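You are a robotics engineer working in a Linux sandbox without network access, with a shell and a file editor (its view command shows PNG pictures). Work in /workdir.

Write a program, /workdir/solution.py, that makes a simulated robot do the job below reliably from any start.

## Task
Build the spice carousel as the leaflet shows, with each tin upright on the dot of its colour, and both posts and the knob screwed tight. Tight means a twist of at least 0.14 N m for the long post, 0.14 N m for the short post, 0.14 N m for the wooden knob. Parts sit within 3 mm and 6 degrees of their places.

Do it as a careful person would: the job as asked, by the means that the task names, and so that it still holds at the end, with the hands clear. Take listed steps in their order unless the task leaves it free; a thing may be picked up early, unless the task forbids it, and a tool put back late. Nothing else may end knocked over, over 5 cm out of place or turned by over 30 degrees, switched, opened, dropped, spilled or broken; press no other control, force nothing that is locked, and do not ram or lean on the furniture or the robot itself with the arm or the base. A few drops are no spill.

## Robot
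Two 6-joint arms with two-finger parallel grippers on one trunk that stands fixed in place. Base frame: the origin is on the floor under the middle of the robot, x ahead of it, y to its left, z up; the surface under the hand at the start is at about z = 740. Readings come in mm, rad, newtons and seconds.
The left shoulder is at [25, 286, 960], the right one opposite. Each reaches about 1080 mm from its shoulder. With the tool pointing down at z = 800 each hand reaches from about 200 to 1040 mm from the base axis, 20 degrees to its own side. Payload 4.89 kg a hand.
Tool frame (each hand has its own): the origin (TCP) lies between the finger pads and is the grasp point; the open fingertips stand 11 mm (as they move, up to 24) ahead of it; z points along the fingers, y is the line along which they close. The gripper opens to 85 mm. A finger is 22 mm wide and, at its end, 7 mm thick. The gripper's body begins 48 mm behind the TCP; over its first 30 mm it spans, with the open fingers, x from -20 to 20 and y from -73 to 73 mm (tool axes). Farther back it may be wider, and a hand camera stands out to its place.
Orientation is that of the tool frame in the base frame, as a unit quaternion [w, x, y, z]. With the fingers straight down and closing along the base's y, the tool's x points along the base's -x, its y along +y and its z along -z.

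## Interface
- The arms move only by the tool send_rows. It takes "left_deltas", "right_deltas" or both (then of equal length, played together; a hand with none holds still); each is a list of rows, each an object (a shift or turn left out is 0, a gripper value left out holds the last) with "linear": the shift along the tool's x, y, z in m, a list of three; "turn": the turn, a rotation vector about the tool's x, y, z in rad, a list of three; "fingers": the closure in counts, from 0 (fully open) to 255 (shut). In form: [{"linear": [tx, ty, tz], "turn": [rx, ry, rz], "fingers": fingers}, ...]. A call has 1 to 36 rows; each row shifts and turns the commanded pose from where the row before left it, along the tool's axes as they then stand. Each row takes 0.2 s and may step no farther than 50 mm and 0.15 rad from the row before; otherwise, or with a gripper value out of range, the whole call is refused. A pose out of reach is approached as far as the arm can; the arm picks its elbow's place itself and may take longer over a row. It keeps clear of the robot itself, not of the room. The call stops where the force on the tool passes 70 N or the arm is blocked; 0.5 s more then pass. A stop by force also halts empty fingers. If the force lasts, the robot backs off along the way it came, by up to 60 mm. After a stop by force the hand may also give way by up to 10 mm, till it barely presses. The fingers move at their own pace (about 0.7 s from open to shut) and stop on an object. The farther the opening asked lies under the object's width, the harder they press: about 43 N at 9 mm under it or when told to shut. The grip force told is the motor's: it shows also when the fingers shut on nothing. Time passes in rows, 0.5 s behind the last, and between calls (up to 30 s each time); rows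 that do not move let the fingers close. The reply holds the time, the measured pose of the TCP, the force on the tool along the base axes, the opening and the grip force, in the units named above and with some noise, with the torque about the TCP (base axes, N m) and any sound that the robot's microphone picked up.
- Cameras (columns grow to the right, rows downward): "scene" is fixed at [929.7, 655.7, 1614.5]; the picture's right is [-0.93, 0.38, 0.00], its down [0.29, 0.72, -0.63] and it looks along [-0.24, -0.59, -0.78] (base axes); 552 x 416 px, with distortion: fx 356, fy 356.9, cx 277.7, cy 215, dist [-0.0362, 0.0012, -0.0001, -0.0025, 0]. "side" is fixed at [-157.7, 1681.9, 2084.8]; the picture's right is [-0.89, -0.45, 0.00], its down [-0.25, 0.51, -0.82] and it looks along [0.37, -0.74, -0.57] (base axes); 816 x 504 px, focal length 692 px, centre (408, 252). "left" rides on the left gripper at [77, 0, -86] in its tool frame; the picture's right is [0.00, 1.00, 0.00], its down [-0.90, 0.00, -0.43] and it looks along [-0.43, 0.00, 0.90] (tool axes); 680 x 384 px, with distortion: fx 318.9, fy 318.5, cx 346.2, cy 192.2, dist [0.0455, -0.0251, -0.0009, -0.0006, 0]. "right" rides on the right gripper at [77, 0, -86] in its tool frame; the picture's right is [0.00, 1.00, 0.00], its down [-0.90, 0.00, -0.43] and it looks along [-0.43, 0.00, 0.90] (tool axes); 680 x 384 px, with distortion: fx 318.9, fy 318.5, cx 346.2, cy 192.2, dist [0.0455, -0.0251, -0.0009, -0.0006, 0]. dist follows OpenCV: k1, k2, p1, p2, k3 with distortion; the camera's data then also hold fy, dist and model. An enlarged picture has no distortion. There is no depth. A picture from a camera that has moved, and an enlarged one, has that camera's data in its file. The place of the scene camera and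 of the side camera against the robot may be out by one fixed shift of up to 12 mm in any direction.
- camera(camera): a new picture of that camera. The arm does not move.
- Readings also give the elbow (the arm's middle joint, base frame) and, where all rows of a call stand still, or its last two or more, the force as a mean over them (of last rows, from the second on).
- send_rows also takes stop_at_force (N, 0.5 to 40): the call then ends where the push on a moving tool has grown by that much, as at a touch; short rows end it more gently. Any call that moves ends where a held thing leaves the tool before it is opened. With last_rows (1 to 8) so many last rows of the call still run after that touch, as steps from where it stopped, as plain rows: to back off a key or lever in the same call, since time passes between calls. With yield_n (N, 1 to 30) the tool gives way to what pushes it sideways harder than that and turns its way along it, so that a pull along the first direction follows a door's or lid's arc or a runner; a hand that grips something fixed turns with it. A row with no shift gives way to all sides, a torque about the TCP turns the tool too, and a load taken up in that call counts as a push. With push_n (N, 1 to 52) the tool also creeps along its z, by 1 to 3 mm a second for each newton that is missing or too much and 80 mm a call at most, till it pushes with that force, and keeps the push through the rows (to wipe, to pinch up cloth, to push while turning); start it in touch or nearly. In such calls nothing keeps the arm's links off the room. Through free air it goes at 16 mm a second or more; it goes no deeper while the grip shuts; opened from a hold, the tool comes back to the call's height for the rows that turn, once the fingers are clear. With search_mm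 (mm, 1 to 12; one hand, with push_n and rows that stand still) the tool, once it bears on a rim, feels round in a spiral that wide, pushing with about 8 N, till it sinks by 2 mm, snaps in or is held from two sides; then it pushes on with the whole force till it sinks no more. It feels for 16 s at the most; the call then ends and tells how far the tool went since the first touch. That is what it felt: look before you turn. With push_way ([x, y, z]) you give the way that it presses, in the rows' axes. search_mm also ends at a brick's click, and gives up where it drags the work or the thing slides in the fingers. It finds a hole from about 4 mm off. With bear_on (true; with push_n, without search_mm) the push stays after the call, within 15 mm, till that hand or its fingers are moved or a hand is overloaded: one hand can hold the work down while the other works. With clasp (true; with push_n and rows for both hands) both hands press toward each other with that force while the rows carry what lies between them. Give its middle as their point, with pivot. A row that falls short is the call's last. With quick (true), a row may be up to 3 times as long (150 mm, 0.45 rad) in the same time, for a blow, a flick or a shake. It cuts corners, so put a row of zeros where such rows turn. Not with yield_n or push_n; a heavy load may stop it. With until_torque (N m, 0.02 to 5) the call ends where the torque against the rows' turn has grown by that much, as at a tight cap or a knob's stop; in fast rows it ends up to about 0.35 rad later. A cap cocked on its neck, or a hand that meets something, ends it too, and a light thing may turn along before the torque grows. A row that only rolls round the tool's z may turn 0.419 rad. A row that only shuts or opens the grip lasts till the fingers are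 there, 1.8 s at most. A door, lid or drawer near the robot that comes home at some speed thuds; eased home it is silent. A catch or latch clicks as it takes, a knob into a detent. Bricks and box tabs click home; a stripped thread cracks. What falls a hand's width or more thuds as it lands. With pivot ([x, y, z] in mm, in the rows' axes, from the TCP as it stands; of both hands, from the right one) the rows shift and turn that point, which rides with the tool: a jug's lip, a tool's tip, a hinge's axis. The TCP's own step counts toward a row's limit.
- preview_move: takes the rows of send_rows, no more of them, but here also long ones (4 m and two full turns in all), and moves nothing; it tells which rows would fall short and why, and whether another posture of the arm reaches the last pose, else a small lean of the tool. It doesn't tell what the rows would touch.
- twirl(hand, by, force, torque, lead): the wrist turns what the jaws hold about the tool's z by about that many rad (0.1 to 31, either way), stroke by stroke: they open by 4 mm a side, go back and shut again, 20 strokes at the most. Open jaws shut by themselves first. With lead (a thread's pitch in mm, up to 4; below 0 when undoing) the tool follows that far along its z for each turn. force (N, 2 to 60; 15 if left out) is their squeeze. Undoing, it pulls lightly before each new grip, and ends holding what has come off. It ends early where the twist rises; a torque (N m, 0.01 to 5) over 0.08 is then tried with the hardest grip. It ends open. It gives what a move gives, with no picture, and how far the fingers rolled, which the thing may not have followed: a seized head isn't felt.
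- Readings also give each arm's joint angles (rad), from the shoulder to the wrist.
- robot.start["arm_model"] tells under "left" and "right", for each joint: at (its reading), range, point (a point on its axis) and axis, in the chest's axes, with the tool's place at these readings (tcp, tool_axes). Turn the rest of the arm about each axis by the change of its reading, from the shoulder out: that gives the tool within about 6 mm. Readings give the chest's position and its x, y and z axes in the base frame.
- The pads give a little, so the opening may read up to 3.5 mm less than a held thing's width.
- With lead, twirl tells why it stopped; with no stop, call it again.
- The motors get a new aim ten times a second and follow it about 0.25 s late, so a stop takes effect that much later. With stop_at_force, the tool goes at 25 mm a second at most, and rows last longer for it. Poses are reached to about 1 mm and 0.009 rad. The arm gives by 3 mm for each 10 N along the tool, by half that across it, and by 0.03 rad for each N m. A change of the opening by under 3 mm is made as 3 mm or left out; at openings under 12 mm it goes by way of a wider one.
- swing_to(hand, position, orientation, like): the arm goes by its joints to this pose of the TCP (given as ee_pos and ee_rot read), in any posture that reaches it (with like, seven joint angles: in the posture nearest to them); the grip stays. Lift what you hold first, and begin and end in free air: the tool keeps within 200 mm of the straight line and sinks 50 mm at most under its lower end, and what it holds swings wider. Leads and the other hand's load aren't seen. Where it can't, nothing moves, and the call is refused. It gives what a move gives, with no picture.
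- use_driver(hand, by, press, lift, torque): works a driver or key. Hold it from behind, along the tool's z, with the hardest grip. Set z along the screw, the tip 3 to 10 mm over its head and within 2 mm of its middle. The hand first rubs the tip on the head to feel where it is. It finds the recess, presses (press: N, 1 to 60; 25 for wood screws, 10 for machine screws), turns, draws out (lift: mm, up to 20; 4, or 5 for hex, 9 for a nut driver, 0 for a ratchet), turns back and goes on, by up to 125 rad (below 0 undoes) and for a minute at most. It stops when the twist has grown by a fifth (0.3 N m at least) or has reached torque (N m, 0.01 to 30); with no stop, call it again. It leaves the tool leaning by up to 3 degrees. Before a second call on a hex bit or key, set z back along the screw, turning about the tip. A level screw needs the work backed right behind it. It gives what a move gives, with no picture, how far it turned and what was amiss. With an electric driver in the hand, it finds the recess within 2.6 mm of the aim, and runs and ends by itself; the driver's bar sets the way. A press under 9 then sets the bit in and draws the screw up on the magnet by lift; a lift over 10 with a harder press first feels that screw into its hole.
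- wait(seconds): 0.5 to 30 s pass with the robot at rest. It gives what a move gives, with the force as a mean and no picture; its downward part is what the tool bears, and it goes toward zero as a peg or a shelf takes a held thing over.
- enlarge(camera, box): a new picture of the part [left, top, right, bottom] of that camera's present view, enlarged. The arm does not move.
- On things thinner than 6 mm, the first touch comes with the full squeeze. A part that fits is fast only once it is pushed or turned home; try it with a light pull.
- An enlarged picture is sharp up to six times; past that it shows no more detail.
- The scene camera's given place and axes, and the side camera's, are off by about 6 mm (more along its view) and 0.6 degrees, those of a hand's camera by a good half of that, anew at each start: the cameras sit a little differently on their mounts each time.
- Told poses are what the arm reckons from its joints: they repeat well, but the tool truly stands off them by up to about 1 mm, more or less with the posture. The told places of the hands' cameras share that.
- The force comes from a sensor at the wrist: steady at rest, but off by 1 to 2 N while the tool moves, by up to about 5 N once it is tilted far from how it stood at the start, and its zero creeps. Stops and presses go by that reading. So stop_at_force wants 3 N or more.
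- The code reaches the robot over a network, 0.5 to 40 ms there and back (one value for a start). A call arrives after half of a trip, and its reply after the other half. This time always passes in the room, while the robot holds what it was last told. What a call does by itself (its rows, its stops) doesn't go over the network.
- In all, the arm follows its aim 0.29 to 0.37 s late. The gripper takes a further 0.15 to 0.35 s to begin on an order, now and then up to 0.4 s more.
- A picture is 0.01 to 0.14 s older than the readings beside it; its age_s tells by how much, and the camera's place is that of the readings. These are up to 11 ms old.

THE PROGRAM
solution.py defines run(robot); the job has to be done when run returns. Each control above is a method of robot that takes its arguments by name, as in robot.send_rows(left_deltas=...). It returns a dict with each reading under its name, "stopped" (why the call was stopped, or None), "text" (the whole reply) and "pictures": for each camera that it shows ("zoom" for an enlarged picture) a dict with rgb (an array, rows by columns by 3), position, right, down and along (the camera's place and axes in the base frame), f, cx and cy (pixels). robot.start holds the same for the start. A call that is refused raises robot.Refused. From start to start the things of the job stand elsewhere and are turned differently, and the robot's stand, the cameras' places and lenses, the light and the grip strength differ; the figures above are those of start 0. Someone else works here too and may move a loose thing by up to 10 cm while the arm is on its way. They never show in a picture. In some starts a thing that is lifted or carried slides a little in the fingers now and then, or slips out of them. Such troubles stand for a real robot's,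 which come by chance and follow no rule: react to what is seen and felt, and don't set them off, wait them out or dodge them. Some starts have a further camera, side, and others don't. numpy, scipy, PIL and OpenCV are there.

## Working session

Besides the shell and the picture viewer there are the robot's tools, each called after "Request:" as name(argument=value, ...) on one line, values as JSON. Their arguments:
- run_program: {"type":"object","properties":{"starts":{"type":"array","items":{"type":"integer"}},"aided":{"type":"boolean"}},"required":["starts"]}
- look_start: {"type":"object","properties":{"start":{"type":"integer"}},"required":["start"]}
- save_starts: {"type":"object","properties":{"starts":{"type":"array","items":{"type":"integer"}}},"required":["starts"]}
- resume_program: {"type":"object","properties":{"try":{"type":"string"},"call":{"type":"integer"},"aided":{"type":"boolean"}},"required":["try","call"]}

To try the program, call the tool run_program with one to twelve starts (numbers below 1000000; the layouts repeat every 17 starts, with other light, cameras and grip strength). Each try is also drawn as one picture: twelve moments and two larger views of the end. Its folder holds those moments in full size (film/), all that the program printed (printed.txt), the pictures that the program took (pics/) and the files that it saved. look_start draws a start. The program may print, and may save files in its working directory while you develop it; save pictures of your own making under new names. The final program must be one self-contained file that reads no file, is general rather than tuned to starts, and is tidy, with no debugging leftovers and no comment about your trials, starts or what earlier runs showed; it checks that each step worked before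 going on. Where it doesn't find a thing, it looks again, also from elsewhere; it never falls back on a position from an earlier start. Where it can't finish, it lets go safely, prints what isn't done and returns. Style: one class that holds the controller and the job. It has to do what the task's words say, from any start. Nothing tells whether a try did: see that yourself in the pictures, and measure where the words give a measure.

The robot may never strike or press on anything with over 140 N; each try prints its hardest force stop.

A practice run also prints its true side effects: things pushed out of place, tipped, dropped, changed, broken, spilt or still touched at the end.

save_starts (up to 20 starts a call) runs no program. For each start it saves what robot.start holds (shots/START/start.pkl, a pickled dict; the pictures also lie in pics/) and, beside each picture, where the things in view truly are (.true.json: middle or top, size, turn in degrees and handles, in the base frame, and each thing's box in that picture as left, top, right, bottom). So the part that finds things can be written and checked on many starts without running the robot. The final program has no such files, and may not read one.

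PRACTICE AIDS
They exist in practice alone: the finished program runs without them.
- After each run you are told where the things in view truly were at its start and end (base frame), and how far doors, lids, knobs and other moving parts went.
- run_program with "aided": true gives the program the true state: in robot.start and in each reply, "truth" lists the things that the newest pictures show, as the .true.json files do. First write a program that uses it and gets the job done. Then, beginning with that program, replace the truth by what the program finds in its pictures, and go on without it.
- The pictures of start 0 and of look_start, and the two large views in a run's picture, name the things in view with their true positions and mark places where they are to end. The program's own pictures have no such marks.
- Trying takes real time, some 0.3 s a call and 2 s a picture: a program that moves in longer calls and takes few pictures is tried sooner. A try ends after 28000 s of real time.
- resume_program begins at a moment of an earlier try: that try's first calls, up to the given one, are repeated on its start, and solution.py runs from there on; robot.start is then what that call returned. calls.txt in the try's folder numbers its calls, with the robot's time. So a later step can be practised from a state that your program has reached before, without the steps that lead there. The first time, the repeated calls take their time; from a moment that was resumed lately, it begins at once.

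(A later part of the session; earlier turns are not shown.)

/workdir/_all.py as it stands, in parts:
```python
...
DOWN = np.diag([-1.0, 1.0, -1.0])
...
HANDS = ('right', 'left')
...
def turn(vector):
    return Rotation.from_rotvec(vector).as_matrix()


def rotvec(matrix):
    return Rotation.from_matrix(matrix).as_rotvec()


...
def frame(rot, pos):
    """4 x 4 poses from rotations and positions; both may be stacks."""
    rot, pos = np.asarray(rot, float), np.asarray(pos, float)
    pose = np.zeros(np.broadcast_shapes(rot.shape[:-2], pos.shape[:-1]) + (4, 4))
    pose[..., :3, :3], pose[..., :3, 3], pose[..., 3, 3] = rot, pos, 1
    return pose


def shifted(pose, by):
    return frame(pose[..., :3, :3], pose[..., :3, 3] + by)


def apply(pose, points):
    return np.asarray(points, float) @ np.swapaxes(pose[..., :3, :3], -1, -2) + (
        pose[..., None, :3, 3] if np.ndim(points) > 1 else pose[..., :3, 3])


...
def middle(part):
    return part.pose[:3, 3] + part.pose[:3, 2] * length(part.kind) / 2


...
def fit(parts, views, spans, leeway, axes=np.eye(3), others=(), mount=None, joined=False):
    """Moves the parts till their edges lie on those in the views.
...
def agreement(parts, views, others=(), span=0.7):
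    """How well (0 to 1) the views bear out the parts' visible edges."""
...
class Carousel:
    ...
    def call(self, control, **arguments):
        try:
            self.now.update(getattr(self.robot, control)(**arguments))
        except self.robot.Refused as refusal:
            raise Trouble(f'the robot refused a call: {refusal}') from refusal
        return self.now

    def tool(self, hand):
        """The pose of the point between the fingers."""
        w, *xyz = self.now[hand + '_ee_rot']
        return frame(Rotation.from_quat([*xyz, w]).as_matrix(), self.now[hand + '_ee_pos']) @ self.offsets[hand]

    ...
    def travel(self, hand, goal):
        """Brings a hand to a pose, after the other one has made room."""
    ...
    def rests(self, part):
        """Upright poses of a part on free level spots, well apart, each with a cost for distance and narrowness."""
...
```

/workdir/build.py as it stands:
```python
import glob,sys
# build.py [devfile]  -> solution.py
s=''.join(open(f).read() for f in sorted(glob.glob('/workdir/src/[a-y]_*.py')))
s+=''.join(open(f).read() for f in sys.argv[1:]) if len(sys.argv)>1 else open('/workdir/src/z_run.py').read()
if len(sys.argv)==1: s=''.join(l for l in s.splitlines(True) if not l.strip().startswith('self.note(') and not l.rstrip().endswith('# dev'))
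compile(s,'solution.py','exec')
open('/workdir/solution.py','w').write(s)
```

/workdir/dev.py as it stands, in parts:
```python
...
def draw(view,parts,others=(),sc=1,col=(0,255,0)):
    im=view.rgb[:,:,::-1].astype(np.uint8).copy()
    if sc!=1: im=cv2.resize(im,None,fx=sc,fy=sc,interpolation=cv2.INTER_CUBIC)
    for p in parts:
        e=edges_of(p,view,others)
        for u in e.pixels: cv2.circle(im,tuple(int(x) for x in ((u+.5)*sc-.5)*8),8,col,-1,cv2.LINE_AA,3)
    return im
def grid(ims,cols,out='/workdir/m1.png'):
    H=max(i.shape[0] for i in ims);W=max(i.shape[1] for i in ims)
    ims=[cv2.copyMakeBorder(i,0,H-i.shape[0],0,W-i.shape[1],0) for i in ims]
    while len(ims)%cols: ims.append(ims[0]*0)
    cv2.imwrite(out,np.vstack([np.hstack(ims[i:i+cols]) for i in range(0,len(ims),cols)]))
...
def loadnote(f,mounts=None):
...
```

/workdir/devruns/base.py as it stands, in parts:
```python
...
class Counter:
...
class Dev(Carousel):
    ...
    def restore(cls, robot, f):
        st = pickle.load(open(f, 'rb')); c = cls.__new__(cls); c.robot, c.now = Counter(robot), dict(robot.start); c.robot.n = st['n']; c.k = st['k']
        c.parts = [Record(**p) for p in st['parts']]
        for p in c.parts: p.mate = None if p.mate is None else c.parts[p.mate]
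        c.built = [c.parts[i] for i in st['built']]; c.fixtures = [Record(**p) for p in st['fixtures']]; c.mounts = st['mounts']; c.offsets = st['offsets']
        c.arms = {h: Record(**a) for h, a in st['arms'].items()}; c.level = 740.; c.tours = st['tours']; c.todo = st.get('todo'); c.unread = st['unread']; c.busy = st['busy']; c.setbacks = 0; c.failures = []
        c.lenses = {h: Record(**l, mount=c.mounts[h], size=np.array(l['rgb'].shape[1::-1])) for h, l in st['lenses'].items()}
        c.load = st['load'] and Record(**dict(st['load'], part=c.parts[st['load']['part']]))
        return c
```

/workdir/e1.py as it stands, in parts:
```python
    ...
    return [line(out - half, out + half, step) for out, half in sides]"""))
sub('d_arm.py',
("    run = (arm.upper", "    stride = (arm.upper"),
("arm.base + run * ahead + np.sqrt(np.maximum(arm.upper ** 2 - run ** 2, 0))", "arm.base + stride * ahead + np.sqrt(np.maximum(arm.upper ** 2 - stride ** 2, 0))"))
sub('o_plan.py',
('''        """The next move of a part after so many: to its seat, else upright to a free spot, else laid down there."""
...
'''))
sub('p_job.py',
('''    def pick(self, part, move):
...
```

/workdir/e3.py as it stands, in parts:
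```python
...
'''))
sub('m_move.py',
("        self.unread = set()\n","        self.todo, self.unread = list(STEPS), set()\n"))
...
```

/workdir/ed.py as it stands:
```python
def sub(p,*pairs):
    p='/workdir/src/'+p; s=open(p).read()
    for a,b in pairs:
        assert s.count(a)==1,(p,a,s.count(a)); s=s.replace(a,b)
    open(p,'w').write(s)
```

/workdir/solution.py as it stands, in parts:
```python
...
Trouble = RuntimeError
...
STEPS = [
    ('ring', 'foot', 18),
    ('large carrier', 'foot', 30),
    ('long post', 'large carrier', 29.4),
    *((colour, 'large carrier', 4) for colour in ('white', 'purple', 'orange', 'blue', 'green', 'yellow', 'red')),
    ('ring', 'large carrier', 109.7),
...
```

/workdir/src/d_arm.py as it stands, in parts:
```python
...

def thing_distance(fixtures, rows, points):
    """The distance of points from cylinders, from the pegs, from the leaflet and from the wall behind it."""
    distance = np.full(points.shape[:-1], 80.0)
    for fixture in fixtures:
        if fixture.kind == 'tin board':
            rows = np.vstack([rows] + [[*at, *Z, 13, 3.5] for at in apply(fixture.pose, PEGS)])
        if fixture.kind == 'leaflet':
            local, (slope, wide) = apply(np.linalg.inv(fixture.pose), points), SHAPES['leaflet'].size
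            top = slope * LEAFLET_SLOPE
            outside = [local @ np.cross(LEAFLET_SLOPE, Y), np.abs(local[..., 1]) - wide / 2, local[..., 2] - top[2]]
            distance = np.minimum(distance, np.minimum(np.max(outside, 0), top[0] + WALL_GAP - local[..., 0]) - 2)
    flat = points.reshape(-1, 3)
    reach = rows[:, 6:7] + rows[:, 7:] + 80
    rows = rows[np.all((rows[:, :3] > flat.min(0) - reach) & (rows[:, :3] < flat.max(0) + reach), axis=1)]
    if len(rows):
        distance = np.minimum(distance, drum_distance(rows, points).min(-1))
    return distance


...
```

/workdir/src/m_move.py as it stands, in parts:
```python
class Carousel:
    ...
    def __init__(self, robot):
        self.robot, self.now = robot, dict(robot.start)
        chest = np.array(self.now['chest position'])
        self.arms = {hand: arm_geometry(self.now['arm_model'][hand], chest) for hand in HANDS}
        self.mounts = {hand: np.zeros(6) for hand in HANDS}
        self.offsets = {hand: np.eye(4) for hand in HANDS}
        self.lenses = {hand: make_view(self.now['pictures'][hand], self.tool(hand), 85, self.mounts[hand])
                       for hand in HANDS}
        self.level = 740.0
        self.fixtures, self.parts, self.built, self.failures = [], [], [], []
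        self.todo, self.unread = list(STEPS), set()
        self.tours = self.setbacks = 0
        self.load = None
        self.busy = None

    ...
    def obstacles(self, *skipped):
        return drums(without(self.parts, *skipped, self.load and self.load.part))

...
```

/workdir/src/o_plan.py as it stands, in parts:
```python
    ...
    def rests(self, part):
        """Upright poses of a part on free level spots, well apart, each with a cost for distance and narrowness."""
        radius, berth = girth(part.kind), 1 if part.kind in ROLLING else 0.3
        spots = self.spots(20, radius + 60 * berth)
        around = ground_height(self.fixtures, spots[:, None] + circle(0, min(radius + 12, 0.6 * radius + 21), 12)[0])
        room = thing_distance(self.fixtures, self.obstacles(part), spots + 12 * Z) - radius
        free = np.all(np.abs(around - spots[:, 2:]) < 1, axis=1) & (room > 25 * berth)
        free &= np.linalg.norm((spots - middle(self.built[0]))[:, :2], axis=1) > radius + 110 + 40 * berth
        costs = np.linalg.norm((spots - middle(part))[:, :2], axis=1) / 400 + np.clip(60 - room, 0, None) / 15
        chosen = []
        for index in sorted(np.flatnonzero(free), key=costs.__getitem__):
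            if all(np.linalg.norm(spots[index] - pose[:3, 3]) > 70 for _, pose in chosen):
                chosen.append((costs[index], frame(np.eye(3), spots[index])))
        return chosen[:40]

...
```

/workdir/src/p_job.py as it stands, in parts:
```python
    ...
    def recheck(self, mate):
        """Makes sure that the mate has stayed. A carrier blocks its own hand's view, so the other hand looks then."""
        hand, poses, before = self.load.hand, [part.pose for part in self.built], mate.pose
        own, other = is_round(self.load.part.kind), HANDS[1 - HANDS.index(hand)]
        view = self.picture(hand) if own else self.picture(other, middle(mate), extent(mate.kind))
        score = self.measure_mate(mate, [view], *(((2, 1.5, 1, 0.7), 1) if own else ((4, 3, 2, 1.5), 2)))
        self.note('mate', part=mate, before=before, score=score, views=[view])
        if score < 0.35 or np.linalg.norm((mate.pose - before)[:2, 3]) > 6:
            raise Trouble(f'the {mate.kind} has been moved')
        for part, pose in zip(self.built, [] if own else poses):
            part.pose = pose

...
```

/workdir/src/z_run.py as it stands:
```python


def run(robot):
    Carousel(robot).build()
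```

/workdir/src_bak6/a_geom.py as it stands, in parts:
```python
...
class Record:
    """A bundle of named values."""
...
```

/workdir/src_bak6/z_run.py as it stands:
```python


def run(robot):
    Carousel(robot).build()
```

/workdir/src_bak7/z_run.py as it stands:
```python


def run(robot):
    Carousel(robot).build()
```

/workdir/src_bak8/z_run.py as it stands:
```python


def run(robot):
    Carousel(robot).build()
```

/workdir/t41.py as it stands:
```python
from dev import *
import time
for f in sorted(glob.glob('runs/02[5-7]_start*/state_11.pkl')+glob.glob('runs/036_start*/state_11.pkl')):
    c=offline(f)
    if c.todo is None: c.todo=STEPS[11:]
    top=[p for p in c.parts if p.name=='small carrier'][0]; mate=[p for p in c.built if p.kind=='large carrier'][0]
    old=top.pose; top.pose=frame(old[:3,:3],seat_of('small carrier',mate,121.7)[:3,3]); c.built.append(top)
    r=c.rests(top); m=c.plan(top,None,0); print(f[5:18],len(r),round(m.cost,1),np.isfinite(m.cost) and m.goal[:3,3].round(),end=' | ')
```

```bash
cd /workdir && export OMP_NUM_THREADS=1 OPENBLAS_NUM_THREADS=1 && cat > e5.py <<'EOF'
from ed import sub
sub('d_arm.py',('def thing_distance(fixtures, rows, points):','def thing_distance(fixtures, rows, points, most=80.0):'),
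('np.full(points.shape[:-1], 80.0)','np.full(points.shape[:-1], most)'),('rows[:, 7:] + 80','rows[:, 7:] + most'))
sub('o_plan.py',('self.obstacles(part), spots + 12 * Z) - radius','self.obstacles(part), spots + 12 * Z, radius + 60.0) - radius'))
sub('m_move.py',('self.todo, self.unread = list(STEPS), set()','self.todo, self.unread, self.warned = list(STEPS), set(), set()'))
sub('p_job.py',('''        """Makes sure that the mate has stayed. A carrier blocks its own hand's view, so the other hand looks then."""
''','''        """Makes sure that the mate has stayed.

        A carrier blocks its own hand's view, so the other hand looks then; that far view is coarse and is heeded once.
        """
'''),
('''        if score < 0.35 or np.linalg.norm((mate.pose - before)[:2, 3]) > 6:
            raise Trouble(f'the {mate.kind} has been moved')
''','''        moved = score < 0.35 or np.linalg.norm((mate.pose - before)[:2, 3]) > (6 if own else 12)
        if moved and (own or self.load.part.kind not in self.warned):
            self.warned.add(self.load.part.kind)
            raise Trouble(f'the {mate.kind} has been moved')
'''))
EOF
python e5.py; sed -i "s/c.setbacks = 0; c.failures = \[\]/c.setbacks = 0; c.failures = []; c.warned = set()/" devruns/base.py; python build.py; python lint.py; awk 'length>120' solution.py; python t41.py; grep -n -A14 "def rests" src/o_plan.py
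```

```text
shadow .Carousel.tour aside
shadow .Carousel.find_lid aside
shadow .Carousel.plan aside
025_start158/ 32 14.5 [776. 288. 749.] | 025_start162/ 30 14.4 [426.  87. 740.] | 025_start163/ 32 14.4 [464. -43. 740.] | 025_start164/ 29 14.4 [482. 286. 740.] | 025_start165/ 30 14.4 [455.  67. 740.] | 025_start167/ 29 14.4 [455. 202. 740.] | 025_start169/ 31 14.4 [349.  34. 740.] | 025_start172/ 27 14.4 [517.  66. 740.] | 036_start1/st 35 14.4 [526. 237. 740.] | 036_start12/s 31 14.4 [454.  69. 740.] | 036_start15/s 34 14.5 [804. 458. 749.] | 036_start5/st 30 14.5 [754. 287. 749.] | 39:    def rests(self, part):
40-        """Upright poses of a part on free level spots, well apart, each with a cost for distance and narrowness."""
41-        radius, berth = girth(part.kind), 1 if part.kind in ROLLING else 0.3
42-        spots = self.spots(20, radius + 60 * berth)
43-        around = ground_height(self.fixtures, spots[:, None] + circle(0, min(radius + 12, 0.6 * radius + 21), 12)[0])
44-        room = thing_distance(self.fixtures, self.obstacles(part), spots + 12 * Z, radius + 60.0) - radius
45-        free = np.all(np.abs(around - spots[:, 2:]) < 1, axis=1) & (room > 25 * berth)
46-        free &= np.linalg.norm((spots - middle(self.built[0]))[:, :2], axis=1) > radius + 110 + 40 * berth
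47-        costs = np.linalg.norm((spots - middle(part))[:, :2], axis=1) / 400 + np.clip(60 - room, 0, None) / 15
48-        chosen = []
49-        for index in sorted(np.flatnonzero(free), key=costs.__getitem__):
50-            if all(np.linalg.norm(spots[index] - pose[:3, 3]) > 70 for _, pose in chosen):
51-                chosen.append((costs[index], frame(np.eye(3), spots[index])))
52-        return chosen[:40]
53-
```

```bash
cd /workdir
python build.py devruns/base.py devruns/r9.py
```

```text
(no output)
```

Request:
run_program(starts=[15,1,12,5])

```text
start 15: the program ran to its end; ended at 3894 s after 1929 calls; force stops 0; side effects: none; picture: runs/037_start15/film.png
truly, at the start (base frame, mm): carousel foot middle [878.0, 224.0, 775.0], turned 18.0 degrees; bearing ring middle [897.0, 417.0, 755.0], turned -79.0 degrees; red spice tin middle [576.0, 5.0, 775.0], turned -21.0 degrees; yellow spice tin middle [708.0, 31.0, 784.0], turned -90.0 degrees; green spice tin middle [856.0, 31.0, 784.0], turned -90.0 degrees; blue spice tin middle [565.0, -125.0, 775.0], turned -144.0 degrees; orange spice tin middle [849.0, -132.0, 784.0], turned 95.0 degrees; purple spice tin middle [856.0, -43.0, 784.0], turned -90.0 degrees; white spice tin middle [781.0, -295.0, 762.0], turned 1.0 degrees; large carrier middle [886.0, 578.0, 762.0], turned -90.0 degrees; bearing ring middle [530.0, 478.0, 746.0], turned 51.0 degrees; pink spice tin middle [782.0, -117.0, 784.0], turned -90.0 degrees; teal spice tin middle [786.0, 58.0, 784.0], turned 47.0 degrees; brown spice tin middle [618.0, -216.0, 762.0], turned 89.0 degrees; grey spice tin middle [782.0, -43.0, 784.0], turned -90.0 degrees; beige spice tin middle [986.0, -302.0, 762.0],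 turned 12.0 degrees
truly, at the end (base frame, mm): carousel foot middle [878.0, 224.0, 775.0], turned 17.0 degrees; bearing ring middle [878.0, 224.0, 764.0], turned -90.0 degrees; red spice tin middle [809.0, 255.0, 809.0], turned 43.0 degrees; yellow spice tin middle [812.0, 189.0, 809.0], turned -91.0 degrees; green spice tin middle [863.0, 151.0, 809.0], turned -35.0 degrees; blue spice tin middle [926.0, 166.0, 809.0], turned 168.0 degrees; orange spice tin middle [954.0, 226.0, 809.0], turned 97.0 degrees; purple spice tin middle [922.0, 285.0, 809.0], turned -17.0 degrees; white spice tin middle [860.0, 296.0, 809.0], turned -21.0 degrees; large carrier middle [878.0, 224.0, 783.0], turned -114.0 degrees; bearing ring middle [878.0, 224.0, 886.0], turned 11.0 degrees; pink spice tin middle [842.0, 264.0, 931.0], turned -109.0 degrees; teal spice tin middle [829.0, 202.0, 931.0], turned 62.0 degrees; brown spice tin middle [883.0, 169.0, 931.0], turned 62.0 degrees; grey spice tin middle [931.0, 214.0, 931.0], turned -63.0 degrees; beige spice tin middle [904.0, 272.0, 931.0], turned 52.0 degrees
Setback with the long post: the long post has slipped out of the fingers.
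The long post is tight at 0.20 N m.
Setback with the red tin: the red tin has left its dot.
Setback with the red tin: the red tin is not in sight.
Setback with the white tin: the left hand has no clear way.
Setback with the white tin: the left hand did not arrive: stopped in row 9 (left hand): the held thing left the tool; the commanded pose is now the measured one.
The short post is tight at 0.21 N m.
Setback with the brown tin: the left hand did not arrive: stopped in row 8 (left hand): the held thing left the tool; the commanded pose is now the measured one.
Setback with the pink tin: the pink tin does not go home.
The knob is tight at 0.21 N m.
The carousel is built, and both posts and the knob are tight.

start 1: the program ran to its end; ended at 1693 s after 851 calls; force stops 0; side effects: none; picture: runs/037_start1/film.png
truly, at the start (base frame, mm): carousel foot middle [769.0, 199.0, 775.0], turned -152.0 degrees; bearing ring middle [797.0, 389.0, 755.0], turned 85.0 degrees; red spice tin middle [495.0, -97.0, 775.0], turned -46.0 degrees; yellow spice tin middle [608.0, 31.0, 784.0], turned -90.0 degrees; green spice tin middle [756.0, 31.0, 784.0], turned -90.0 degrees; blue spice tin middle [470.0, -189.0, 775.0], turned 176.0 degrees; orange spice tin middle [756.0, -117.0, 784.0], turned -90.0 degrees; purple spice tin middle [756.0, -43.0, 784.0], turned -90.0 degrees; white spice tin middle [684.0, -290.0, 762.0], turned -175.0 degrees; large carrier middle [786.0, 578.0, 762.0], turned -90.0 degrees; bearing ring middle [507.0, 534.0, 746.0], turned -169.0 degrees; pink spice tin middle [682.0, -117.0, 784.0], turned -90.0 degrees; teal spice tin middle [689.0, 43.0, 784.0], turned 100.0 degrees; brown spice tin middle [500.0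, -15.0, 775.0], turned 24.0 degrees; grey spice tin middle [682.0, -43.0, 784.0], turned -90.0 degrees; beige spice tin middle [756.0, -191.0, 784.0], turned -90.0 degrees
truly, at the end (base frame, mm): carousel foot middle [769.0, 199.0, 775.0], turned -152.0 degrees; bearing ring middle [770.0, 199.0, 764.0], turned 66.0 degrees; red spice tin middle [703.0, 252.0, 810.0], turned 9.0 degrees; yellow spice tin middle [699.0, 173.0, 809.0], turned -80.0 degrees; green spice tin middle [745.0, 128.0, 809.0], turned -49.0 degrees; blue spice tin middle [809.0, 135.0, 809.0], turned 122.0 degrees; orange spice tin middle [843.0, 192.0, 809.0], turned -90.0 degrees; purple spice tin middle [823.0, 252.0, 809.0], turned -45.0 degrees; white spice tin middle [761.0, 273.0, 809.0], turned -31.0 degrees; large carrier middle [769.0, 199.0, 783.0], turned -122.0 degrees; bearing ring middle [770.0, 199.0, 886.0], turned 157.0 degrees; pink spice tin middle [682.0, -117.0, 784.0], turned -90.0 degrees; teal spice tin middle [689.0, 43.0, 784.0], turned 100.0 degrees; brown spice tin middle [500.0, -15.0, 775.0], turned 24.0 degrees; grey spice tin middle [682.0, -43.0, 784.0], turned -90.0 degrees; beige spice tin middle [756.0, -191.0, 784.0], turned -90.0 degrees
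The long post is tight at 0.22 N m.
Setback with the red tin: the red tin has left its dot.
Setback with the red tin: the red tin is not in sight.
Setback with the red tin: the red tin is not in sight.
Setback with the red tin: the left hand has no clear way.
Setback with the red tin: there is no free spot for the red tin.
Setback with the red tin: there is no free spot for the red tin.
Setback with the red tin: there is no free spot for the red tin.
Stopped: there is no free spot for the red tin. Not done: red tin, small carrier, short post, beige tin, grey tin, brown tin, teal tin, pink tin, knob

start 12: the program ran to its end; ended at 2867 s after 1312 calls; force stops 0; side effects: none; picture: runs/037_start12/film.png
truly, at the start (base frame, mm): carousel foot middle [703.0, 69.0, 775.0], turned 87.0 degrees; bearing ring middle [786.0, 209.0, 755.0], turned -64.0 degrees; red spice tin middle [459.0, -189.0, 775.0], turned 14.0 degrees; yellow spice tin middle [524.0, -116.0, 784.0], turned 134.0 degrees; green spice tin middle [706.0, -119.0, 784.0], turned -90.0 degrees; blue spice tin middle [558.0, -267.0, 784.0], turned -90.0 degrees; orange spice tin middle [786.0, -184.0, 784.0], turned -77.0 degrees; purple spice tin middle [706.0, -193.0, 784.0], turned -90.0 degrees; white spice tin middle [680.0, -447.0, 762.0], turned 3.0 degrees; large carrier middle [736.0, 428.0, 762.0], turned -90.0 degrees; bearing ring middle [528.0, 474.0, 755.0], turned 54.0 degrees; pink spice tin middle [494.0, -443.0, 762.0], turned -24.0 degrees; teal spice tin middle [630.0, -108.0, 784.0], turned 173.0 degrees; brown spice tin middle [390.0, -274.0, 775.0], turned 82.0 degrees; grey spice tin middle [632.0, -193.0, 784.0], turned -90.0 degrees; beige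 spice tin middle [696.0, -333.0, 784.0], turned 85.0 degrees
truly, at the end (base frame, mm): carousel foot middle [703.0, 69.0, 775.0], turned 87.0 degrees; bearing ring middle [703.0, 69.0, 764.0], turned -73.0 degrees; red spice tin middle [640.0, 109.0, 809.0], turned 177.0 degrees; yellow spice tin middle [633.0, 45.0, 809.0], turned 99.0 degrees; green spice tin middle [680.0, -1.0, 809.0], turned -82.0 degrees; blue spice tin middle [743.0, 7.0, 809.0], turned -10.0 degrees; orange spice tin middle [778.0, 62.0, 809.0], turned -130.0 degrees; purple spice tin middle [757.0, 122.0, 809.0], turned -135.0 degrees; white spice tin middle [694.0, 145.0, 809.0], turned 118.0 degrees; large carrier middle [703.0, 69.0, 783.0], turned -122.0 degrees; bearing ring middle [703.0, 70.0, 886.0], turned 4.0 degrees; pink spice tin middle [652.0, 90.0, 931.0], turned 100.0 degrees; teal spice tin middle [668.0, 27.0, 931.0], turned -177.0 degrees; brown spice tin middle [732.0, 24.0, 931.0], turned -179.0 degrees; grey spice tin middle [756.0, 84.0, 931.0], turned -62.0 degrees; beige spice tin middle [705.0, 126.0, 931.0], turned 155.0 degrees
The long post is tight at 0.22 N m.
Setback with the red tin: the red tin has left its dot.
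The short post is tight at 0.21 N m.
The knob is tight at 0.21 N m.
The carousel is built, and both posts and the knob are tight.

start 5: the program ran to its end; ended at 3343 s after 1598 calls; force stops 0; side effects: none; picture: runs/037_start5/film.png
truly, at the start (base frame, mm): carousel foot middle [757.0, 42.0, 775.0], turned 10.0 degrees; bearing ring middle [850.0, 256.0, 755.0], turned -150.0 degrees; red spice tin middle [549.0, -230.0, 775.0], turned -50.0 degrees; yellow spice tin middle [658.0, -119.0, 784.0], turned -90.0 degrees; green spice tin middle [806.0, -119.0, 784.0], turned -90.0 degrees; blue spice tin middle [658.0, -267.0, 784.0], turned -90.0 degrees; orange spice tin middle [738.0, -294.0, 784.0], turned -10.0 degrees; purple spice tin middle [810.0, -234.0, 784.0], turned 164.0 degrees; white spice tin middle [738.0, -436.0, 762.0], turned 176.0 degrees; large carrier middle [910.0, 459.0, 762.0], turned 3.0 degrees; bearing ring middle [614.0, 494.0, 755.0], turned 86.0 degrees; pink spice tin middle [899.0, -446.0, 762.0], turned 169.0 degrees; teal spice tin middle [729.0, -96.0, 784.0], turned -168.0 degrees; brown spice tin middle [540.0, -359.0, 775.0], turned 136.0 degrees; grey spice tin middle [732.0, -193.0, 784.0], turned -90.0 degrees; beige spice tin middle [822.0, -335.0, 784.0], turned -161.0 degrees
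truly, at the end (base frame, mm): carousel foot middle [757.0, 42.0, 775.0], turned 10.0 degrees; bearing ring middle [757.0, 41.0, 764.0], turned -169.0 degrees; red spice tin middle [717.0, -22.0, 809.0], turned 123.0 degrees; yellow spice tin middle [781.0, -29.0, 809.0], turned -46.0 degrees; green spice tin middle [829.0, 16.0, 809.0], turned -171.0 degrees; blue spice tin middle [822.0, 81.0, 809.0], turned -92.0 degrees; orange spice tin middle [766.0, 116.0, 809.0], turned 35.0 degrees; purple spice tin middle [705.0, 95.0, 809.0], turned -96.0 degrees; white spice tin middle [684.0, 34.0, 809.0], turned 37.0 degrees; large carrier middle [757.0, 41.0, 783.0], turned -33.0 degrees; bearing ring middle [757.0, 41.0, 886.0], turned 43.0 degrees; pink spice tin middle [811.0, 23.0, 931.0], turned 72.0 degrees; teal spice tin middle [792.0, 85.0, 931.0], turned -167.0 degrees; brown spice tin middle [725.0, 88.0, 931.0], turned -117.0 degrees; grey spice tin middle [706.0, 26.0, 931.0], turned -110.0 degrees; beige spice tin middle [756.0, -13.0, 931.0], turned -90.0 degrees
The long post is tight at 0.21 N m.
Setback with the red tin: the red tin has left its dot.
Setback with the red tin: the red tin is not in sight.
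Setback with the white tin: the right hand has no clear way.
The short post is tight at 0.21 N m.
The knob is tight at 0.20 N m.
Setback with the knob: the right hand cannot look at the tin.
The knob is tight at 0.20 N m.
The carousel is built, and both posts and the knob are tight.
```

```bash
cd /workdir && python build.py; grep -B9 -A5 "no clear way" runs/037_start1/log.txt | cut -c1-170; echo; grep -B8 -A4 "no clear way" runs/037_start5/log.txt | cut -c1-170; echo;  grep -B22 -A3 "does not go home" runs/037_start15/log.txt | cut -c1-130; echo; grep -B4 -A8 "cannot look" runs/037_start5/log.txt | cut -c1-150
```

```text
[802 1543s]  found red 0.87 [720. 231. 809.] 0.46;
[806 1580s] plan white left (15, 43.8, 0.5) [765.59 396.79 748.95] cost 8.7 open 55 room 7.0
[814 1606s]  inspect white [-0.2  1.4  1.5] 0.8deg score 0.69 at [761.61 273.5  808.28] az 1.000
[814 1606s] plan red left (120, 43.8, 2.4) [829.18 370.93 770.85] cost 37.8 open 50 room 1.6
[822 1622s]  inspect red [-1.1  0.9  1.9] 0.3deg score 0.65 at [719.11 231.5  810.95] az 0.462
[822 1622s] lid {'name': 'red', 'side': np.float64(0.0)}
[822 1622s] plan red left (120, 43.8, 2.4) [829.18 370.93 770.85] cost 35.1 open 50 room 1.9
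[826 1635s]  hover 0.77 [-0.3  0.9  0.5] 0.0deg
[831 1645s]  closed w 44.5 grip 43 F [-0.8, 1.8, 2.7]
[832 1648s] trouble {'why': 'the left hand has no clear way'}
[834 1653s]  load [ 1.2  0.1 -0.6] 1.7deg s0.81 | [ 1.2  0.1 -0.6] 1.7deg s0.81 |
[834 1653s] trouble {'why': 'there is no free spot for the red tin'}
[836 1658s]  load [-0.   0.3 -0.7] 1.4deg s0.83 | [-0.   0.3 -0.7] 1.4deg s0.83 |
[836 1658s] trouble {'why': 'there is no free spot for the red tin'}
[838 1663s]  load [ 0.2 -0.   0.1] 0.0deg s0.85 | [ 0.2 -0.   0.1] 0.0deg s0.85 |

[807 1640s]  load [ 0.6  0.2 -0.5] 0.4deg s0.64 | [ 0.6  0.2 -0.5] 0.4deg s0.64 |
[809 1646s]  down [-0.07 -0.06  0.02] F [0.3, 1.5, 1.3] T [-0.22, 0.05, -0.04] w 44.4 stopped in row 13 (right hand): the force on the tool changed by as much as was aske
[811 1651s] plan red right (60, 43.8, 2.4) [ 574.18 -173.27  739.91] cost 19.7 open 50 room 3.1
[820 1674s]  inspect red [ 1.1 -0.7 -0.2] 1.1deg score 0.58 at [724.69  -8.69 811.07] az 0.532
[820 1674s] lid {'name': 'red', 'side': np.float64(1.0)}
[820 1674s] plan red right (72, 43.8, 2.4) [ 574.18 -173.27  739.91] cost 25.3 open 50 room 1.9
[825 1698s]  hover 0.75 [0.  0.6 0.1] 0.0deg
[830 1708s]  closed w 44.4 grip 38 F [0.0, 1.4, 2.9]
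[831 1711s] trouble {'why': 'the right hand has no clear way'}
[833 1716s]  load [-0.2 -1.4  0.1] 0.5deg s0.66 | [-0.2 -1.4  0.1] 0.5deg s0.66 |
[837 1730s]  load [-1.4  1.5 -0.9] 0.2deg s0.69 | [-1.4  1.5 -0.9] 0.2deg s0.69 |
[839 1736s]  down [ 0.54 -0.32 -0.96] F [0.6, 0.7, 4.7] T [0.54, 0.17, -0.16] w 44.4 stopped in row 12 (right hand): the force on the tool changed by as much as was asked
[898 1818s] seated {'scores': [('lar', 0.53, 945), ('pur', 0.64, 452), ('ora', 0.53, 496), ('blu', 0.43, 418), ('gre', 0.55, 418), ('yel', 0.54, 491)]}

[1607 3132s]  verify teal moved [-1.2 -0.   1.2] 1.2deg off seat [ 0.39  0.43 -0.66] tilt 1.2 score 0.78
[1607 3132s] saved 17
[1607 3132s] plan pink left (0, 43.8, 0.0) direct cost 5.0 open 62 room 25.0
[1615 3147s]  inspect pink [-0.4 -2.6 -0.4] 0.9deg score 0.62 at [ 780.49 -118.26  782.85] az 1.000
[1615 3147s] plan pink left (0, 43.8, 0.0) direct cost 5.0 open 62 room 25.0
[1619 3156s]  hover 0.82 [-0.2  0.6  0.4] 0.0deg
[1624 3165s]  closed w 43.5 grip 37 F [0.2, 0.3, 0.0]
[1629 3179s]  load [-0.   0.1 -1. ] 1.0deg s0.32 | [ 7.1  1.3 -6.8] 4.3deg s0.53 |
[1630 3179s]  mate small carrier [ 0.29 -0.01  0.01] yaw -0.2 score 0.69 at [876.63 223.02 891.35]
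[1635 3187s]  insert [-0.39 -0.42 18.88] F [-0.2, -0.2, 1.3] T [0.04, -0.05, -0.09] w 43.5 stopped in row 7 (left hand): the force
[1636 3189s]  insert [-0.39 -0.42 18.68] F [0.3, -0.6, 1.4] T [0.08, -0.04, -0.09] w 43.5 stopped in row 6 (left hand): the force 
[1637 3206s]  search [-1.21  0.5  17.88] F [0.2, -0.5, 7.6] T [0.03, 0.14, -0.07] w 43.5 
[1638 3208s]  insert [ 0.01  0.13 18.39] F [0.3, 0.0, 1.7] T [0.04, 0.04, -0.08] w 43.5 stopped in row 4 (left hand): the force on
[1639 3210s]  insert [ 0.01 -0.05 18.39] F [0.6, -0.1, 1.3] T [0.01, 0.06, -0.09] w 43.5 stopped in row 6 (left hand): the force o
[1640 3227s]  search [ 0.41  0.67 17.77] F [-0.8, 0.6, 8.5] T [0.19, 0.13, -0.09] w 43.5 
[1641 3228s]  insert [-0.1  -0.22 18.18] F [0.5, -0.7, 1.8] T [0.1, -0.02, -0.09] w 43.5 stopped in row 5 (left hand): the force o
[1642 3230s]  insert [ 0.3  -0.22 18.27] F [0.4, -1.0, 1.6] T [0.13, 0.02, -0.1] w 43.5 stopped in row 6 (left hand): the force on
[1643 3247s]  search [ 0.59 -1.36 17.98] F [-0.3, -0.1, 6.3] T [0.04, 0.11, -0.09] w 43.5 
[1644 3248s]  insert [ 0.11  0.05 18.28] F [0.4, -0.3, 2.6] T [0.08, 0.01, -0.1] w 43.5 stopped in row 5 (left hand): the force on
[1645 3250s]  insert [ 0.11  0.15 18.38] F [0.6, -0.8, 2.1] T [0.09, 0.04, -0.1] w 43.5 stopped in row 7 (left hand): the force on
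[1646 3267s]  search [ 2.11 -2.97 17.  ] F [5.1, -2.1, 7.0] T [-0.06, -0.02, -0.01] w 43.5 
[1647 3269s]  insert [-0.1  -0.11 17.79] F [1.0, -0.7, 2.1] T [0.02, 0.04, -0.09] w 43.5 stopped in row 5 (left hand): the force o
[1647 3269s] trouble {'why': 'the pink tin does not go home'}
[1649 3273s]  load [-0.6 -0.1  0.3] 1.2deg s0.38 | [-6.3  1.3  5.3] 4.4deg s0.75 |
[1652 3281s]  load [ 1.  -2.4 -0. ] 0.1deg s0.73 | [ 1.  -2.4 -0. ] 0.1deg s0.73 |
[1654 3287s]  down [-0.42 -0.17  0.17] F [0.5, 0.0, 0.6] T [0.04, 0.01, -0.07] w 43.5 stopped in row 11 (left hand): the force on 

[1401 3053s]  mate small carrier [ 0.34 -0.1  -0.49] yaw -0.2 score 0.54 at [757.11  41.22 890.67]
[1401 3053s]  verify knob moved [0.2 0.2 1.3] 0.5deg off seat [-0.11  0.13 -0.15] tilt 0.5 score 0.61
[1405 3063s]  hover 0.71 [-0.4  0.3  0. ] 0.0deg
[1439 3102s] twists {'t': array([0.  , 0.14, 0.14, 0.16, 0.17, 0.19, 0.19, 0.2 , 0.21]), 'force': np.float64(1.2)}
[1450 3118s] trouble {'why': 'the right hand cannot look at the tin'}
[1507 3199s] seated {'scores': [('sma', 0.59, 276), ('bei', 0.8, 150), ('gre', 0.61, 252), ('bro', 0.62, 173), ('tea', 0.67, 176), ('pin', 0.6, 160)]}
[1517 3228s]  mate small carrier [-0.48  0.16 -0.24] yaw -0.2 score 0.51 at [755.74  40.63 890.62]
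[1517 3228s]  verify knob moved [ 0.2 -0.   0.3] 0.6deg off seat [-0.51  0.31 -0.47] tilt 0.6 score 0.56
[1521 3234s]  hover 0.65 [-0.1 -0.5  0. ] 0.0deg
[1546 3264s] twists {'t': array([0.  , 0.16, 0.19, 0.1 , 0.19, 0.21]), 'force': np.float64(1.4)}
[1575 3311s] seated {'scores': [('lar', 0.62, 213), ('pur', 0.6, 316), ('ora', 0.56, 300), ('blu', 0.56, 176), ('gre', 0.46, 218), ('yel', 0.43, 237),
[1591 3330s] seated {'scores': [('sma', 0.55, 241), ('bei', 0.69, 254), ('gre', 0.65, 287), ('bro', 0.68, 232), ('tea', 0.66, 171), ('pin', 0.69, 248)
[1591 3330s] saved 19
```

```bash
cd /workdir && export OMP_NUM_THREADS=1 OPENBLAS_NUM_THREADS=1 && grep -n "^def draw" -A14 dev.py; cat > t44.py <<'EOF'
from dev import *
ims=[]
for f in sorted(glob.glob('runs/037_start15/n*_load.pkl')):
    n=loadnote(f)
    if n.part.name=='pink':
        print(f,[round(t.score,2) for t in n.tries])
        if len(ims)<4: ims+=[draw(n.views[0],[t]) for t in n.tries]
grid(ims,2)
EOF
python t44.py
```

```text
23:def draw(view,parts,others=(),sc=1,col=(0,255,0)):
24-    im=view.rgb[:,:,::-1].astype(np.uint8).copy()
25-    if sc!=1: im=cv2.resize(im,None,fx=sc,fy=sc,interpolation=cv2.INTER_CUBIC)
26-    for p in parts:
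27-        e=edges_of(p,view,others)
28-        for u in e.pixels: cv2.circle(im,tuple(int(x) for x in ((u+.5)*sc-.5)*8),8,col,-1,cv2.LINE_AA,3)
29-    return im
30-def grid(ims,cols,out='/workdir/m1.png'):
31-    H=max(i.shape[0] for i in ims);W=max(i.shape[1] for i in ims)
32-    ims=[cv2.copyMakeBorder(i,0,H-i.shape[0],0,W-i.shape[1],0) for i in ims]
33-    while len(ims)%cols: ims.append(ims[0]*0)
34-    cv2.imwrite(out,np.vstack([np.hstack(ims[i:i+cols]) for i in range(0,len(ims),cols)]))
35-def ground(view,uv,z):
36-    c=camera(view); d=c[:3,:3]@np.append((np.array(uv,float)-view.centre)/view.f,1)
37-    return c[:3,3]+d*(z-c[2,3])/d[2]
runs/037_start15/n363_load.pkl [0.32, 0.53]
runs/037_start15/n379_load.pkl [0.38, 0.75]
runs/037_start15/n380_load.pkl [0.73, 0.73]
runs/037_start15/n397_load.pkl [0.8, 0.8]
```

View /workdir/m1.png

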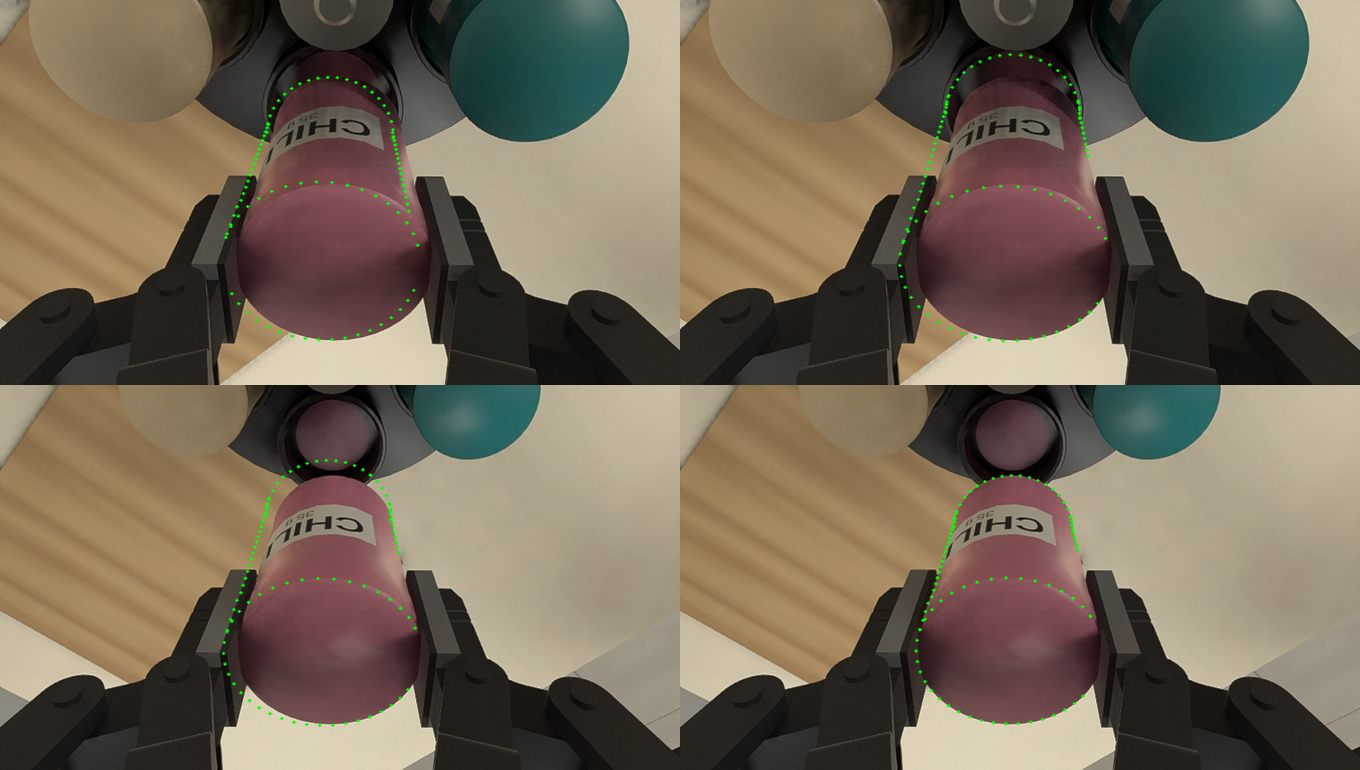

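```bash
cd /workdir && export OMP_NUM_THREADS=1 OPENBLAS_NUM_THREADS=1 && cat > t45.py <<'EOF'
from dev import *
import sys
for run in sys.argv[1:]:
    st=pickle.load(open(sorted(glob.glob('runs/%s/state_*.pkl'%run))[0],'rb')); print(run,'offsets',{h:o[:3,3] for h,o in st['offsets'].items()},'mounts',{h:np.append(m[:3],np.degrees(m[3:])) for h,m in st['mounts'].items()})
    for f in sorted(glob.glob('runs/%s/n*_load.pkl'%run)):
        n=loadnote(f); v=n.views[0]; T=np.linalg.inv(n.tool)
        if n.part.kind!='tin': continue
        best=None
        for dy in (-3,-1.5,0,1.5,3):
            t=Record(kind='tin',pose=shifted(n.part.pose,dy*n.tool[:3,1])); fit([t],[v],(2,1.5,1,.7,.5),(2,2,2,.004,.05,.004),n.tool[:3,:3]); s=agreement([t],[v],(),.5)
            if best is None or s>best[0]: best=(s,apply(T,middle(t))[1])
        c=T@v.told
        print(' ',f[-13:-9],n.part.name[:3],'R' if v.mount is n.mounts['right'] else 'L','y %.1f s %.2f'%best[::-1],'camy %.1f'%c[1,3],'cx %.0f f %.0f'%(v.centre[0],v.f),end=';')
    print()
EOF
python t45.py 037_start15
```

```text
037_start15 offsets {'right': array([1.13, 0.93, 0.71]), 'left': array([ 1.75, -1.2 ,  0.33])} mounts {'right': array([ 3.92, -1.01,  3.64, -0.24, -0.42,  0.11]), 'left': array([ 2.15,  1.34, -4.43,  0.29,  0.23, -0.29])}
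  n071 whi R y 0.5 s 0.53 camy -0.7 cx 350 f 437;  n080 whi L y -0.6 s 0.78 camy -0.4 cx 346 f 488;  n090 pur L y 1.0 s 0.70 camy 0.9 cx 345 f 482;  n100 ora L y -0.3 s 0.72 camy -0.3 cx 346 f 482;  n110 blu L y 0.2 s 0.69 camy 0.3 cx 345 f 490;  n120 gre L y 0.6 s 0.78 camy 0.4 cx 345 f 490;  n130 yel L y -0.3 s 0.81 camy -0.2 cx 345 f 492;  n140 red L y 0.0 s 0.80 camy 0.2 cx 346 f 490;  n196 whi L y 0.1 s 0.83 camy -0.1 cx 345 f 494;  n202 red L y -0.1 s 0.69 camy -0.2 cx 345 f 446;  n219 whi L y -0.1 s 0.78 camy -0.2 cx 345 f 502;  n230 red L y 2.3 s 0.79 camy 2.0 cx 345 f 492;  n279 bei R y 0.5 s 0.81 camy -0.1 cx 349 f 436;  n288 bei L y 0.9 s 0.73 camy 0.9 cx 346 f 488;  n301 gre L y -0.4 s 0.75 camy -0.6 cx 345 f 477;  n312 bro L y 1.1 s 0.86 camy 1.1 cx 346 f 478;  n335 bro R y -0.0 s 0.87 camy -0.7 cx 350 f 427;  n343 bro L y 0.7 s 0.68 camy 0.7 cx 346 f 488;  n353 tea L y 0.2 s 0.48 camy 0.1 cx 345 f 490;  n363 pin L y 2.8 s 0.72 camy 3.0 cx 346 f 490;  n379 pin L y 2.6 s 0.75 camy 2.6 cx 341 f 459;  n380 pin L y 0.1 s 0.73 camy 0.0 cx 336 f 484;  n397 pin L y -0.4 s 0.80 camy -0.3 cx 345 f 490;
```

```bash
cd /workdir && export OMP_NUM_THREADS=1 OPENBLAS_NUM_THREADS=1 && cat > t46.py <<'EOF'
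from dev import *
import sys,collections
res=collections.defaultdict(list)
for run in sorted(glob.glob('runs/037_start*')+glob.glob('runs/025_start16*')):
    rows=[]
    for f in sorted(glob.glob(run+'/n*.pkl')):
        n=pickle.load(open(f,'rb'))
        for v in n.get('views') or n.get('near') or []:
            rows.append((n['what'],v['hand'],np.linalg.inv(v['tool'])@v['told'],f,n['part']['kind']))
    for h in HANDS:
        r=[x for x in rows if x[1]==h]; med=np.median([x[2] for x in r],0)
        for x in r:
            d=x[2]@np.linalg.inv(med); res[x[0]].append((np.linalg.norm(d[:3,3]),np.degrees(np.linalg.norm(rotvec(d[:3,:3]))),run[5:],x[4]))
for k,l in res.items():
    a=np.array([x[:2] for x in l]); print(k,len(l),'mm',np.percentile(a[:,0],[50,90,99,100]),'deg',np.percentile(a[:,1],[50,90,99,100]))
by=collections.defaultdict(list)
for x in res['load']: by[x[2]].append(x[0])
for k,l in by.items(): print(k,np.percentile(l,[50,90,100]))
EOF
python t46.py; sed -n '1628,1631p' runs/037_start15/calls.txt | cut -c1-200; ls runs/037_start15/pics | tail -2; cat runs/037_start15/pics/$(ls runs/037_start15/pics | grep json | tail -1)
```

```text
mate 628 mm [0.67 1.89 2.6  2.97] deg [0.09 0.15 0.21 0.26]
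inspect 478 mm [0.85 2.   2.69 2.99] deg [0.11 0.17 0.21 0.24]
hover 265 mm [0.57 1.18 1.84 2.23] deg [0.08 0.14 0.2  0.22]
load 239 mm [0.55 1.4  2.38 2.72] deg [0.09 0.14 0.18 0.26]
verify 376 mm [0.72 2.1  2.65 2.97] deg [0.09 0.16 0.22 0.23]
label 12 mm [0.79 1.94 2.5  2.56] deg [0.09 0.14 0.18 0.19]
tins 62 mm [1.57 2.27 2.61 2.64] deg [0.09 0.17 0.23 0.28]
025_start162 [0.52 0.97 1.56]
025_start163 [0.55 0.94 1.29]
025_start164 [0.65 1.94 2.7 ]
025_start165 [0.48 1.1  1.56]
025_start167 [0.57 1.82 2.24]
025_start169 [0.48 0.82 1.07]
037_start1 [0.54 1.05 1.93]
037_start12 [0.58 0.96 1.38]
037_start15 [0.87 2.11 2.72]
037_start5 [0.51 1.09 2.07]
1628 3179.3 s send_rows
1629 3179.3 s enlarge
1630 3179.5 s enlarge
1631 3181.8 s send_rows
998_zoom.json
998_zoom.png
{"position": [875.2, -186.1, 1040.7], "right": [-0.9408, -0.3388, -0.004], "down": [-0.3012, 0.8311, 0.4674], "along": [-0.155, 0.441, -0.884], "f": 322.6, "cx": 345.8, "cy": 192.0, "age_s": 0.018}
```

```bash
cd /workdir && cat > devruns/r10.py <<'EOF'
def run(robot):
    c = Dev(Counter(robot)); h = 'left'
    L = None
    for goal in ([600, 300, 1000], [800, 0, 1000], [850, 250, 980], [550, 450, 1000]):
        c.travel(h, frame(turn((goal[1] - 200) / 200 * Z) @ DOWN, goal)); out = ['t %.2f' % c.now['t'], c.tool(h)[:3, 3] - goal]
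        for k in range(3):
            r = robot.enlarge(camera=h, box=[200, 100, 400, 213]); p = r['pictures']['zoom']; c.now.update(r)
            if k == 0 and L is None: print(sorted(r)[:40], r['text'][:300]); L = 1
            out += ['| t %.2f' % c.now['t'], c.tool(h)[:3, 3] - goal, 'cam', apply(np.linalg.inv(c.tool(h)), p['position']), p.get('age_s')]
            if k == 1: c.call('wait', seconds=1)
        print(*out)
EOF
python build.py devruns/base.py devruns/r10.py
```

```text
(no output)
```

Request:
run_program(starts=[15])

```text
start 15: the program ran to its end; ended at 21 s after 24 calls; force stops 0; side effects: none; picture: runs/038_start15/film.png
truly, at the start (base frame, mm): carousel foot middle [878.0, 224.0, 775.0], turned 18.0 degrees; bearing ring middle [897.0, 417.0, 755.0], turned -79.0 degrees; red spice tin middle [576.0, 5.0, 775.0], turned -21.0 degrees; yellow spice tin middle [708.0, 31.0, 784.0], turned -90.0 degrees; green spice tin middle [856.0, 31.0, 784.0], turned -90.0 degrees; blue spice tin middle [565.0, -125.0, 775.0], turned -144.0 degrees; orange spice tin middle [849.0, -132.0, 784.0], turned 95.0 degrees; purple spice tin middle [856.0, -43.0, 784.0], turned -90.0 degrees; white spice tin middle [781.0, -295.0, 762.0], turned 1.0 degrees; large carrier middle [886.0, 578.0, 762.0], turned -90.0 degrees; bearing ring middle [530.0, 478.0, 746.0], turned 51.0 degrees; pink spice tin middle [782.0, -117.0, 784.0], turned -90.0 degrees; teal spice tin middle [786.0, 58.0, 784.0], turned 47.0 degrees; brown spice tin middle [618.0, -216.0, 762.0], turned 89.0 degrees; grey spice tin middle [782.0, -43.0, 784.0], turned -90.0 degrees; beige spice tin middle [986.0, -302.0, 762.0], turned 12.0 degrees
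truly, at the end (base frame, mm): carousel foot middle [878.0, 224.0, 775.0], turned 18.0 degrees; bearing ring middle [897.0, 417.0, 755.0], turned -79.0 degrees; red spice tin middle [576.0, 5.0, 775.0], turned -21.0 degrees; yellow spice tin middle [708.0, 31.0, 784.0], turned -90.0 degrees; green spice tin middle [856.0, 31.0, 784.0], turned -90.0 degrees; blue spice tin middle [565.0, -125.0, 775.0], turned -144.0 degrees; orange spice tin middle [849.0, -132.0, 784.0], turned 95.0 degrees; purple spice tin middle [856.0, -43.0, 784.0], turned -90.0 degrees; white spice tin middle [781.0, -295.0, 762.0], turned 1.0 degrees; large carrier middle [886.0, 578.0, 762.0], turned -90.0 degrees; bearing ring middle [530.0, 478.0, 746.0], turned 51.0 degrees; pink spice tin middle [782.0, -117.0, 784.0], turned -90.0 degrees; teal spice tin middle [786.0, 58.0, 784.0], turned 47.0 degrees; brown spice tin middle [618.0, -216.0, 762.0], turned 89.0 degrees; grey spice tin middle [782.0, -43.0, 784.0], turned -90.0 degrees; beige spice tin middle [986.0, -302.0, 762.0], turned 12.0 degrees
['3.42 times; it has an f, cx and cy of its own', 'pictures', 'stopped', 'text'] 3.42 times; it has an f, cx and cy of its own
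t 3.00 [ 0.   0.2 -0.2] | t 3.00 [ 0.   0.2 -0.2] cam [ 78.16  -1.07 -85.9 ] 0.054 | t 3.00 [ 0.   0.2 -0.2] cam [ 78.16  -1.07 -85.9 ] 0.041 | t 4.50 [ 0.   0.1 -0.2] cam [ 78.2   -0.93 -85.8 ] 0.053
t 8.80 [ 0.1 -0.8 -0.1] | t 8.80 [ 0.1 -0.8 -0.1] cam [ 75.98  -1.39 -85.83] 0.043 | t 8.80 [ 0.1 -0.8 -0.1] cam [ 75.98  -1.39 -85.83] 0.04 | t 10.30 [ 0.  -0.7  0.1] cam [ 75.98  -1.39 -85.83] 0.053
t 14.20 [-0.4  0.5  0.4] | t 14.20 [-0.4  0.5  0.4] cam [ 77.94  -1.29 -85.82] 0.041 | t 14.20 [-0.4  0.5  0.4] cam [ 77.94  -1.29 -85.82] 0.028 | t 15.80 [-0.4  0.4  0.3] cam [ 77.94  -1.28 -85.92] 0.041
t 19.20 [ 0.  -1.  -1.5] | t 19.20 [ 0.  -1.  -1.5] cam [ 78.54   0.43 -85.78] 0.051 | t 19.20 [ 0.  -1.  -1.5] cam [ 78.54   0.43 -85.78] 0.048 | t 20.80 [ 0.  -1.  -1.5] cam [ 78.54   0.43 -85.78] 0.05
```

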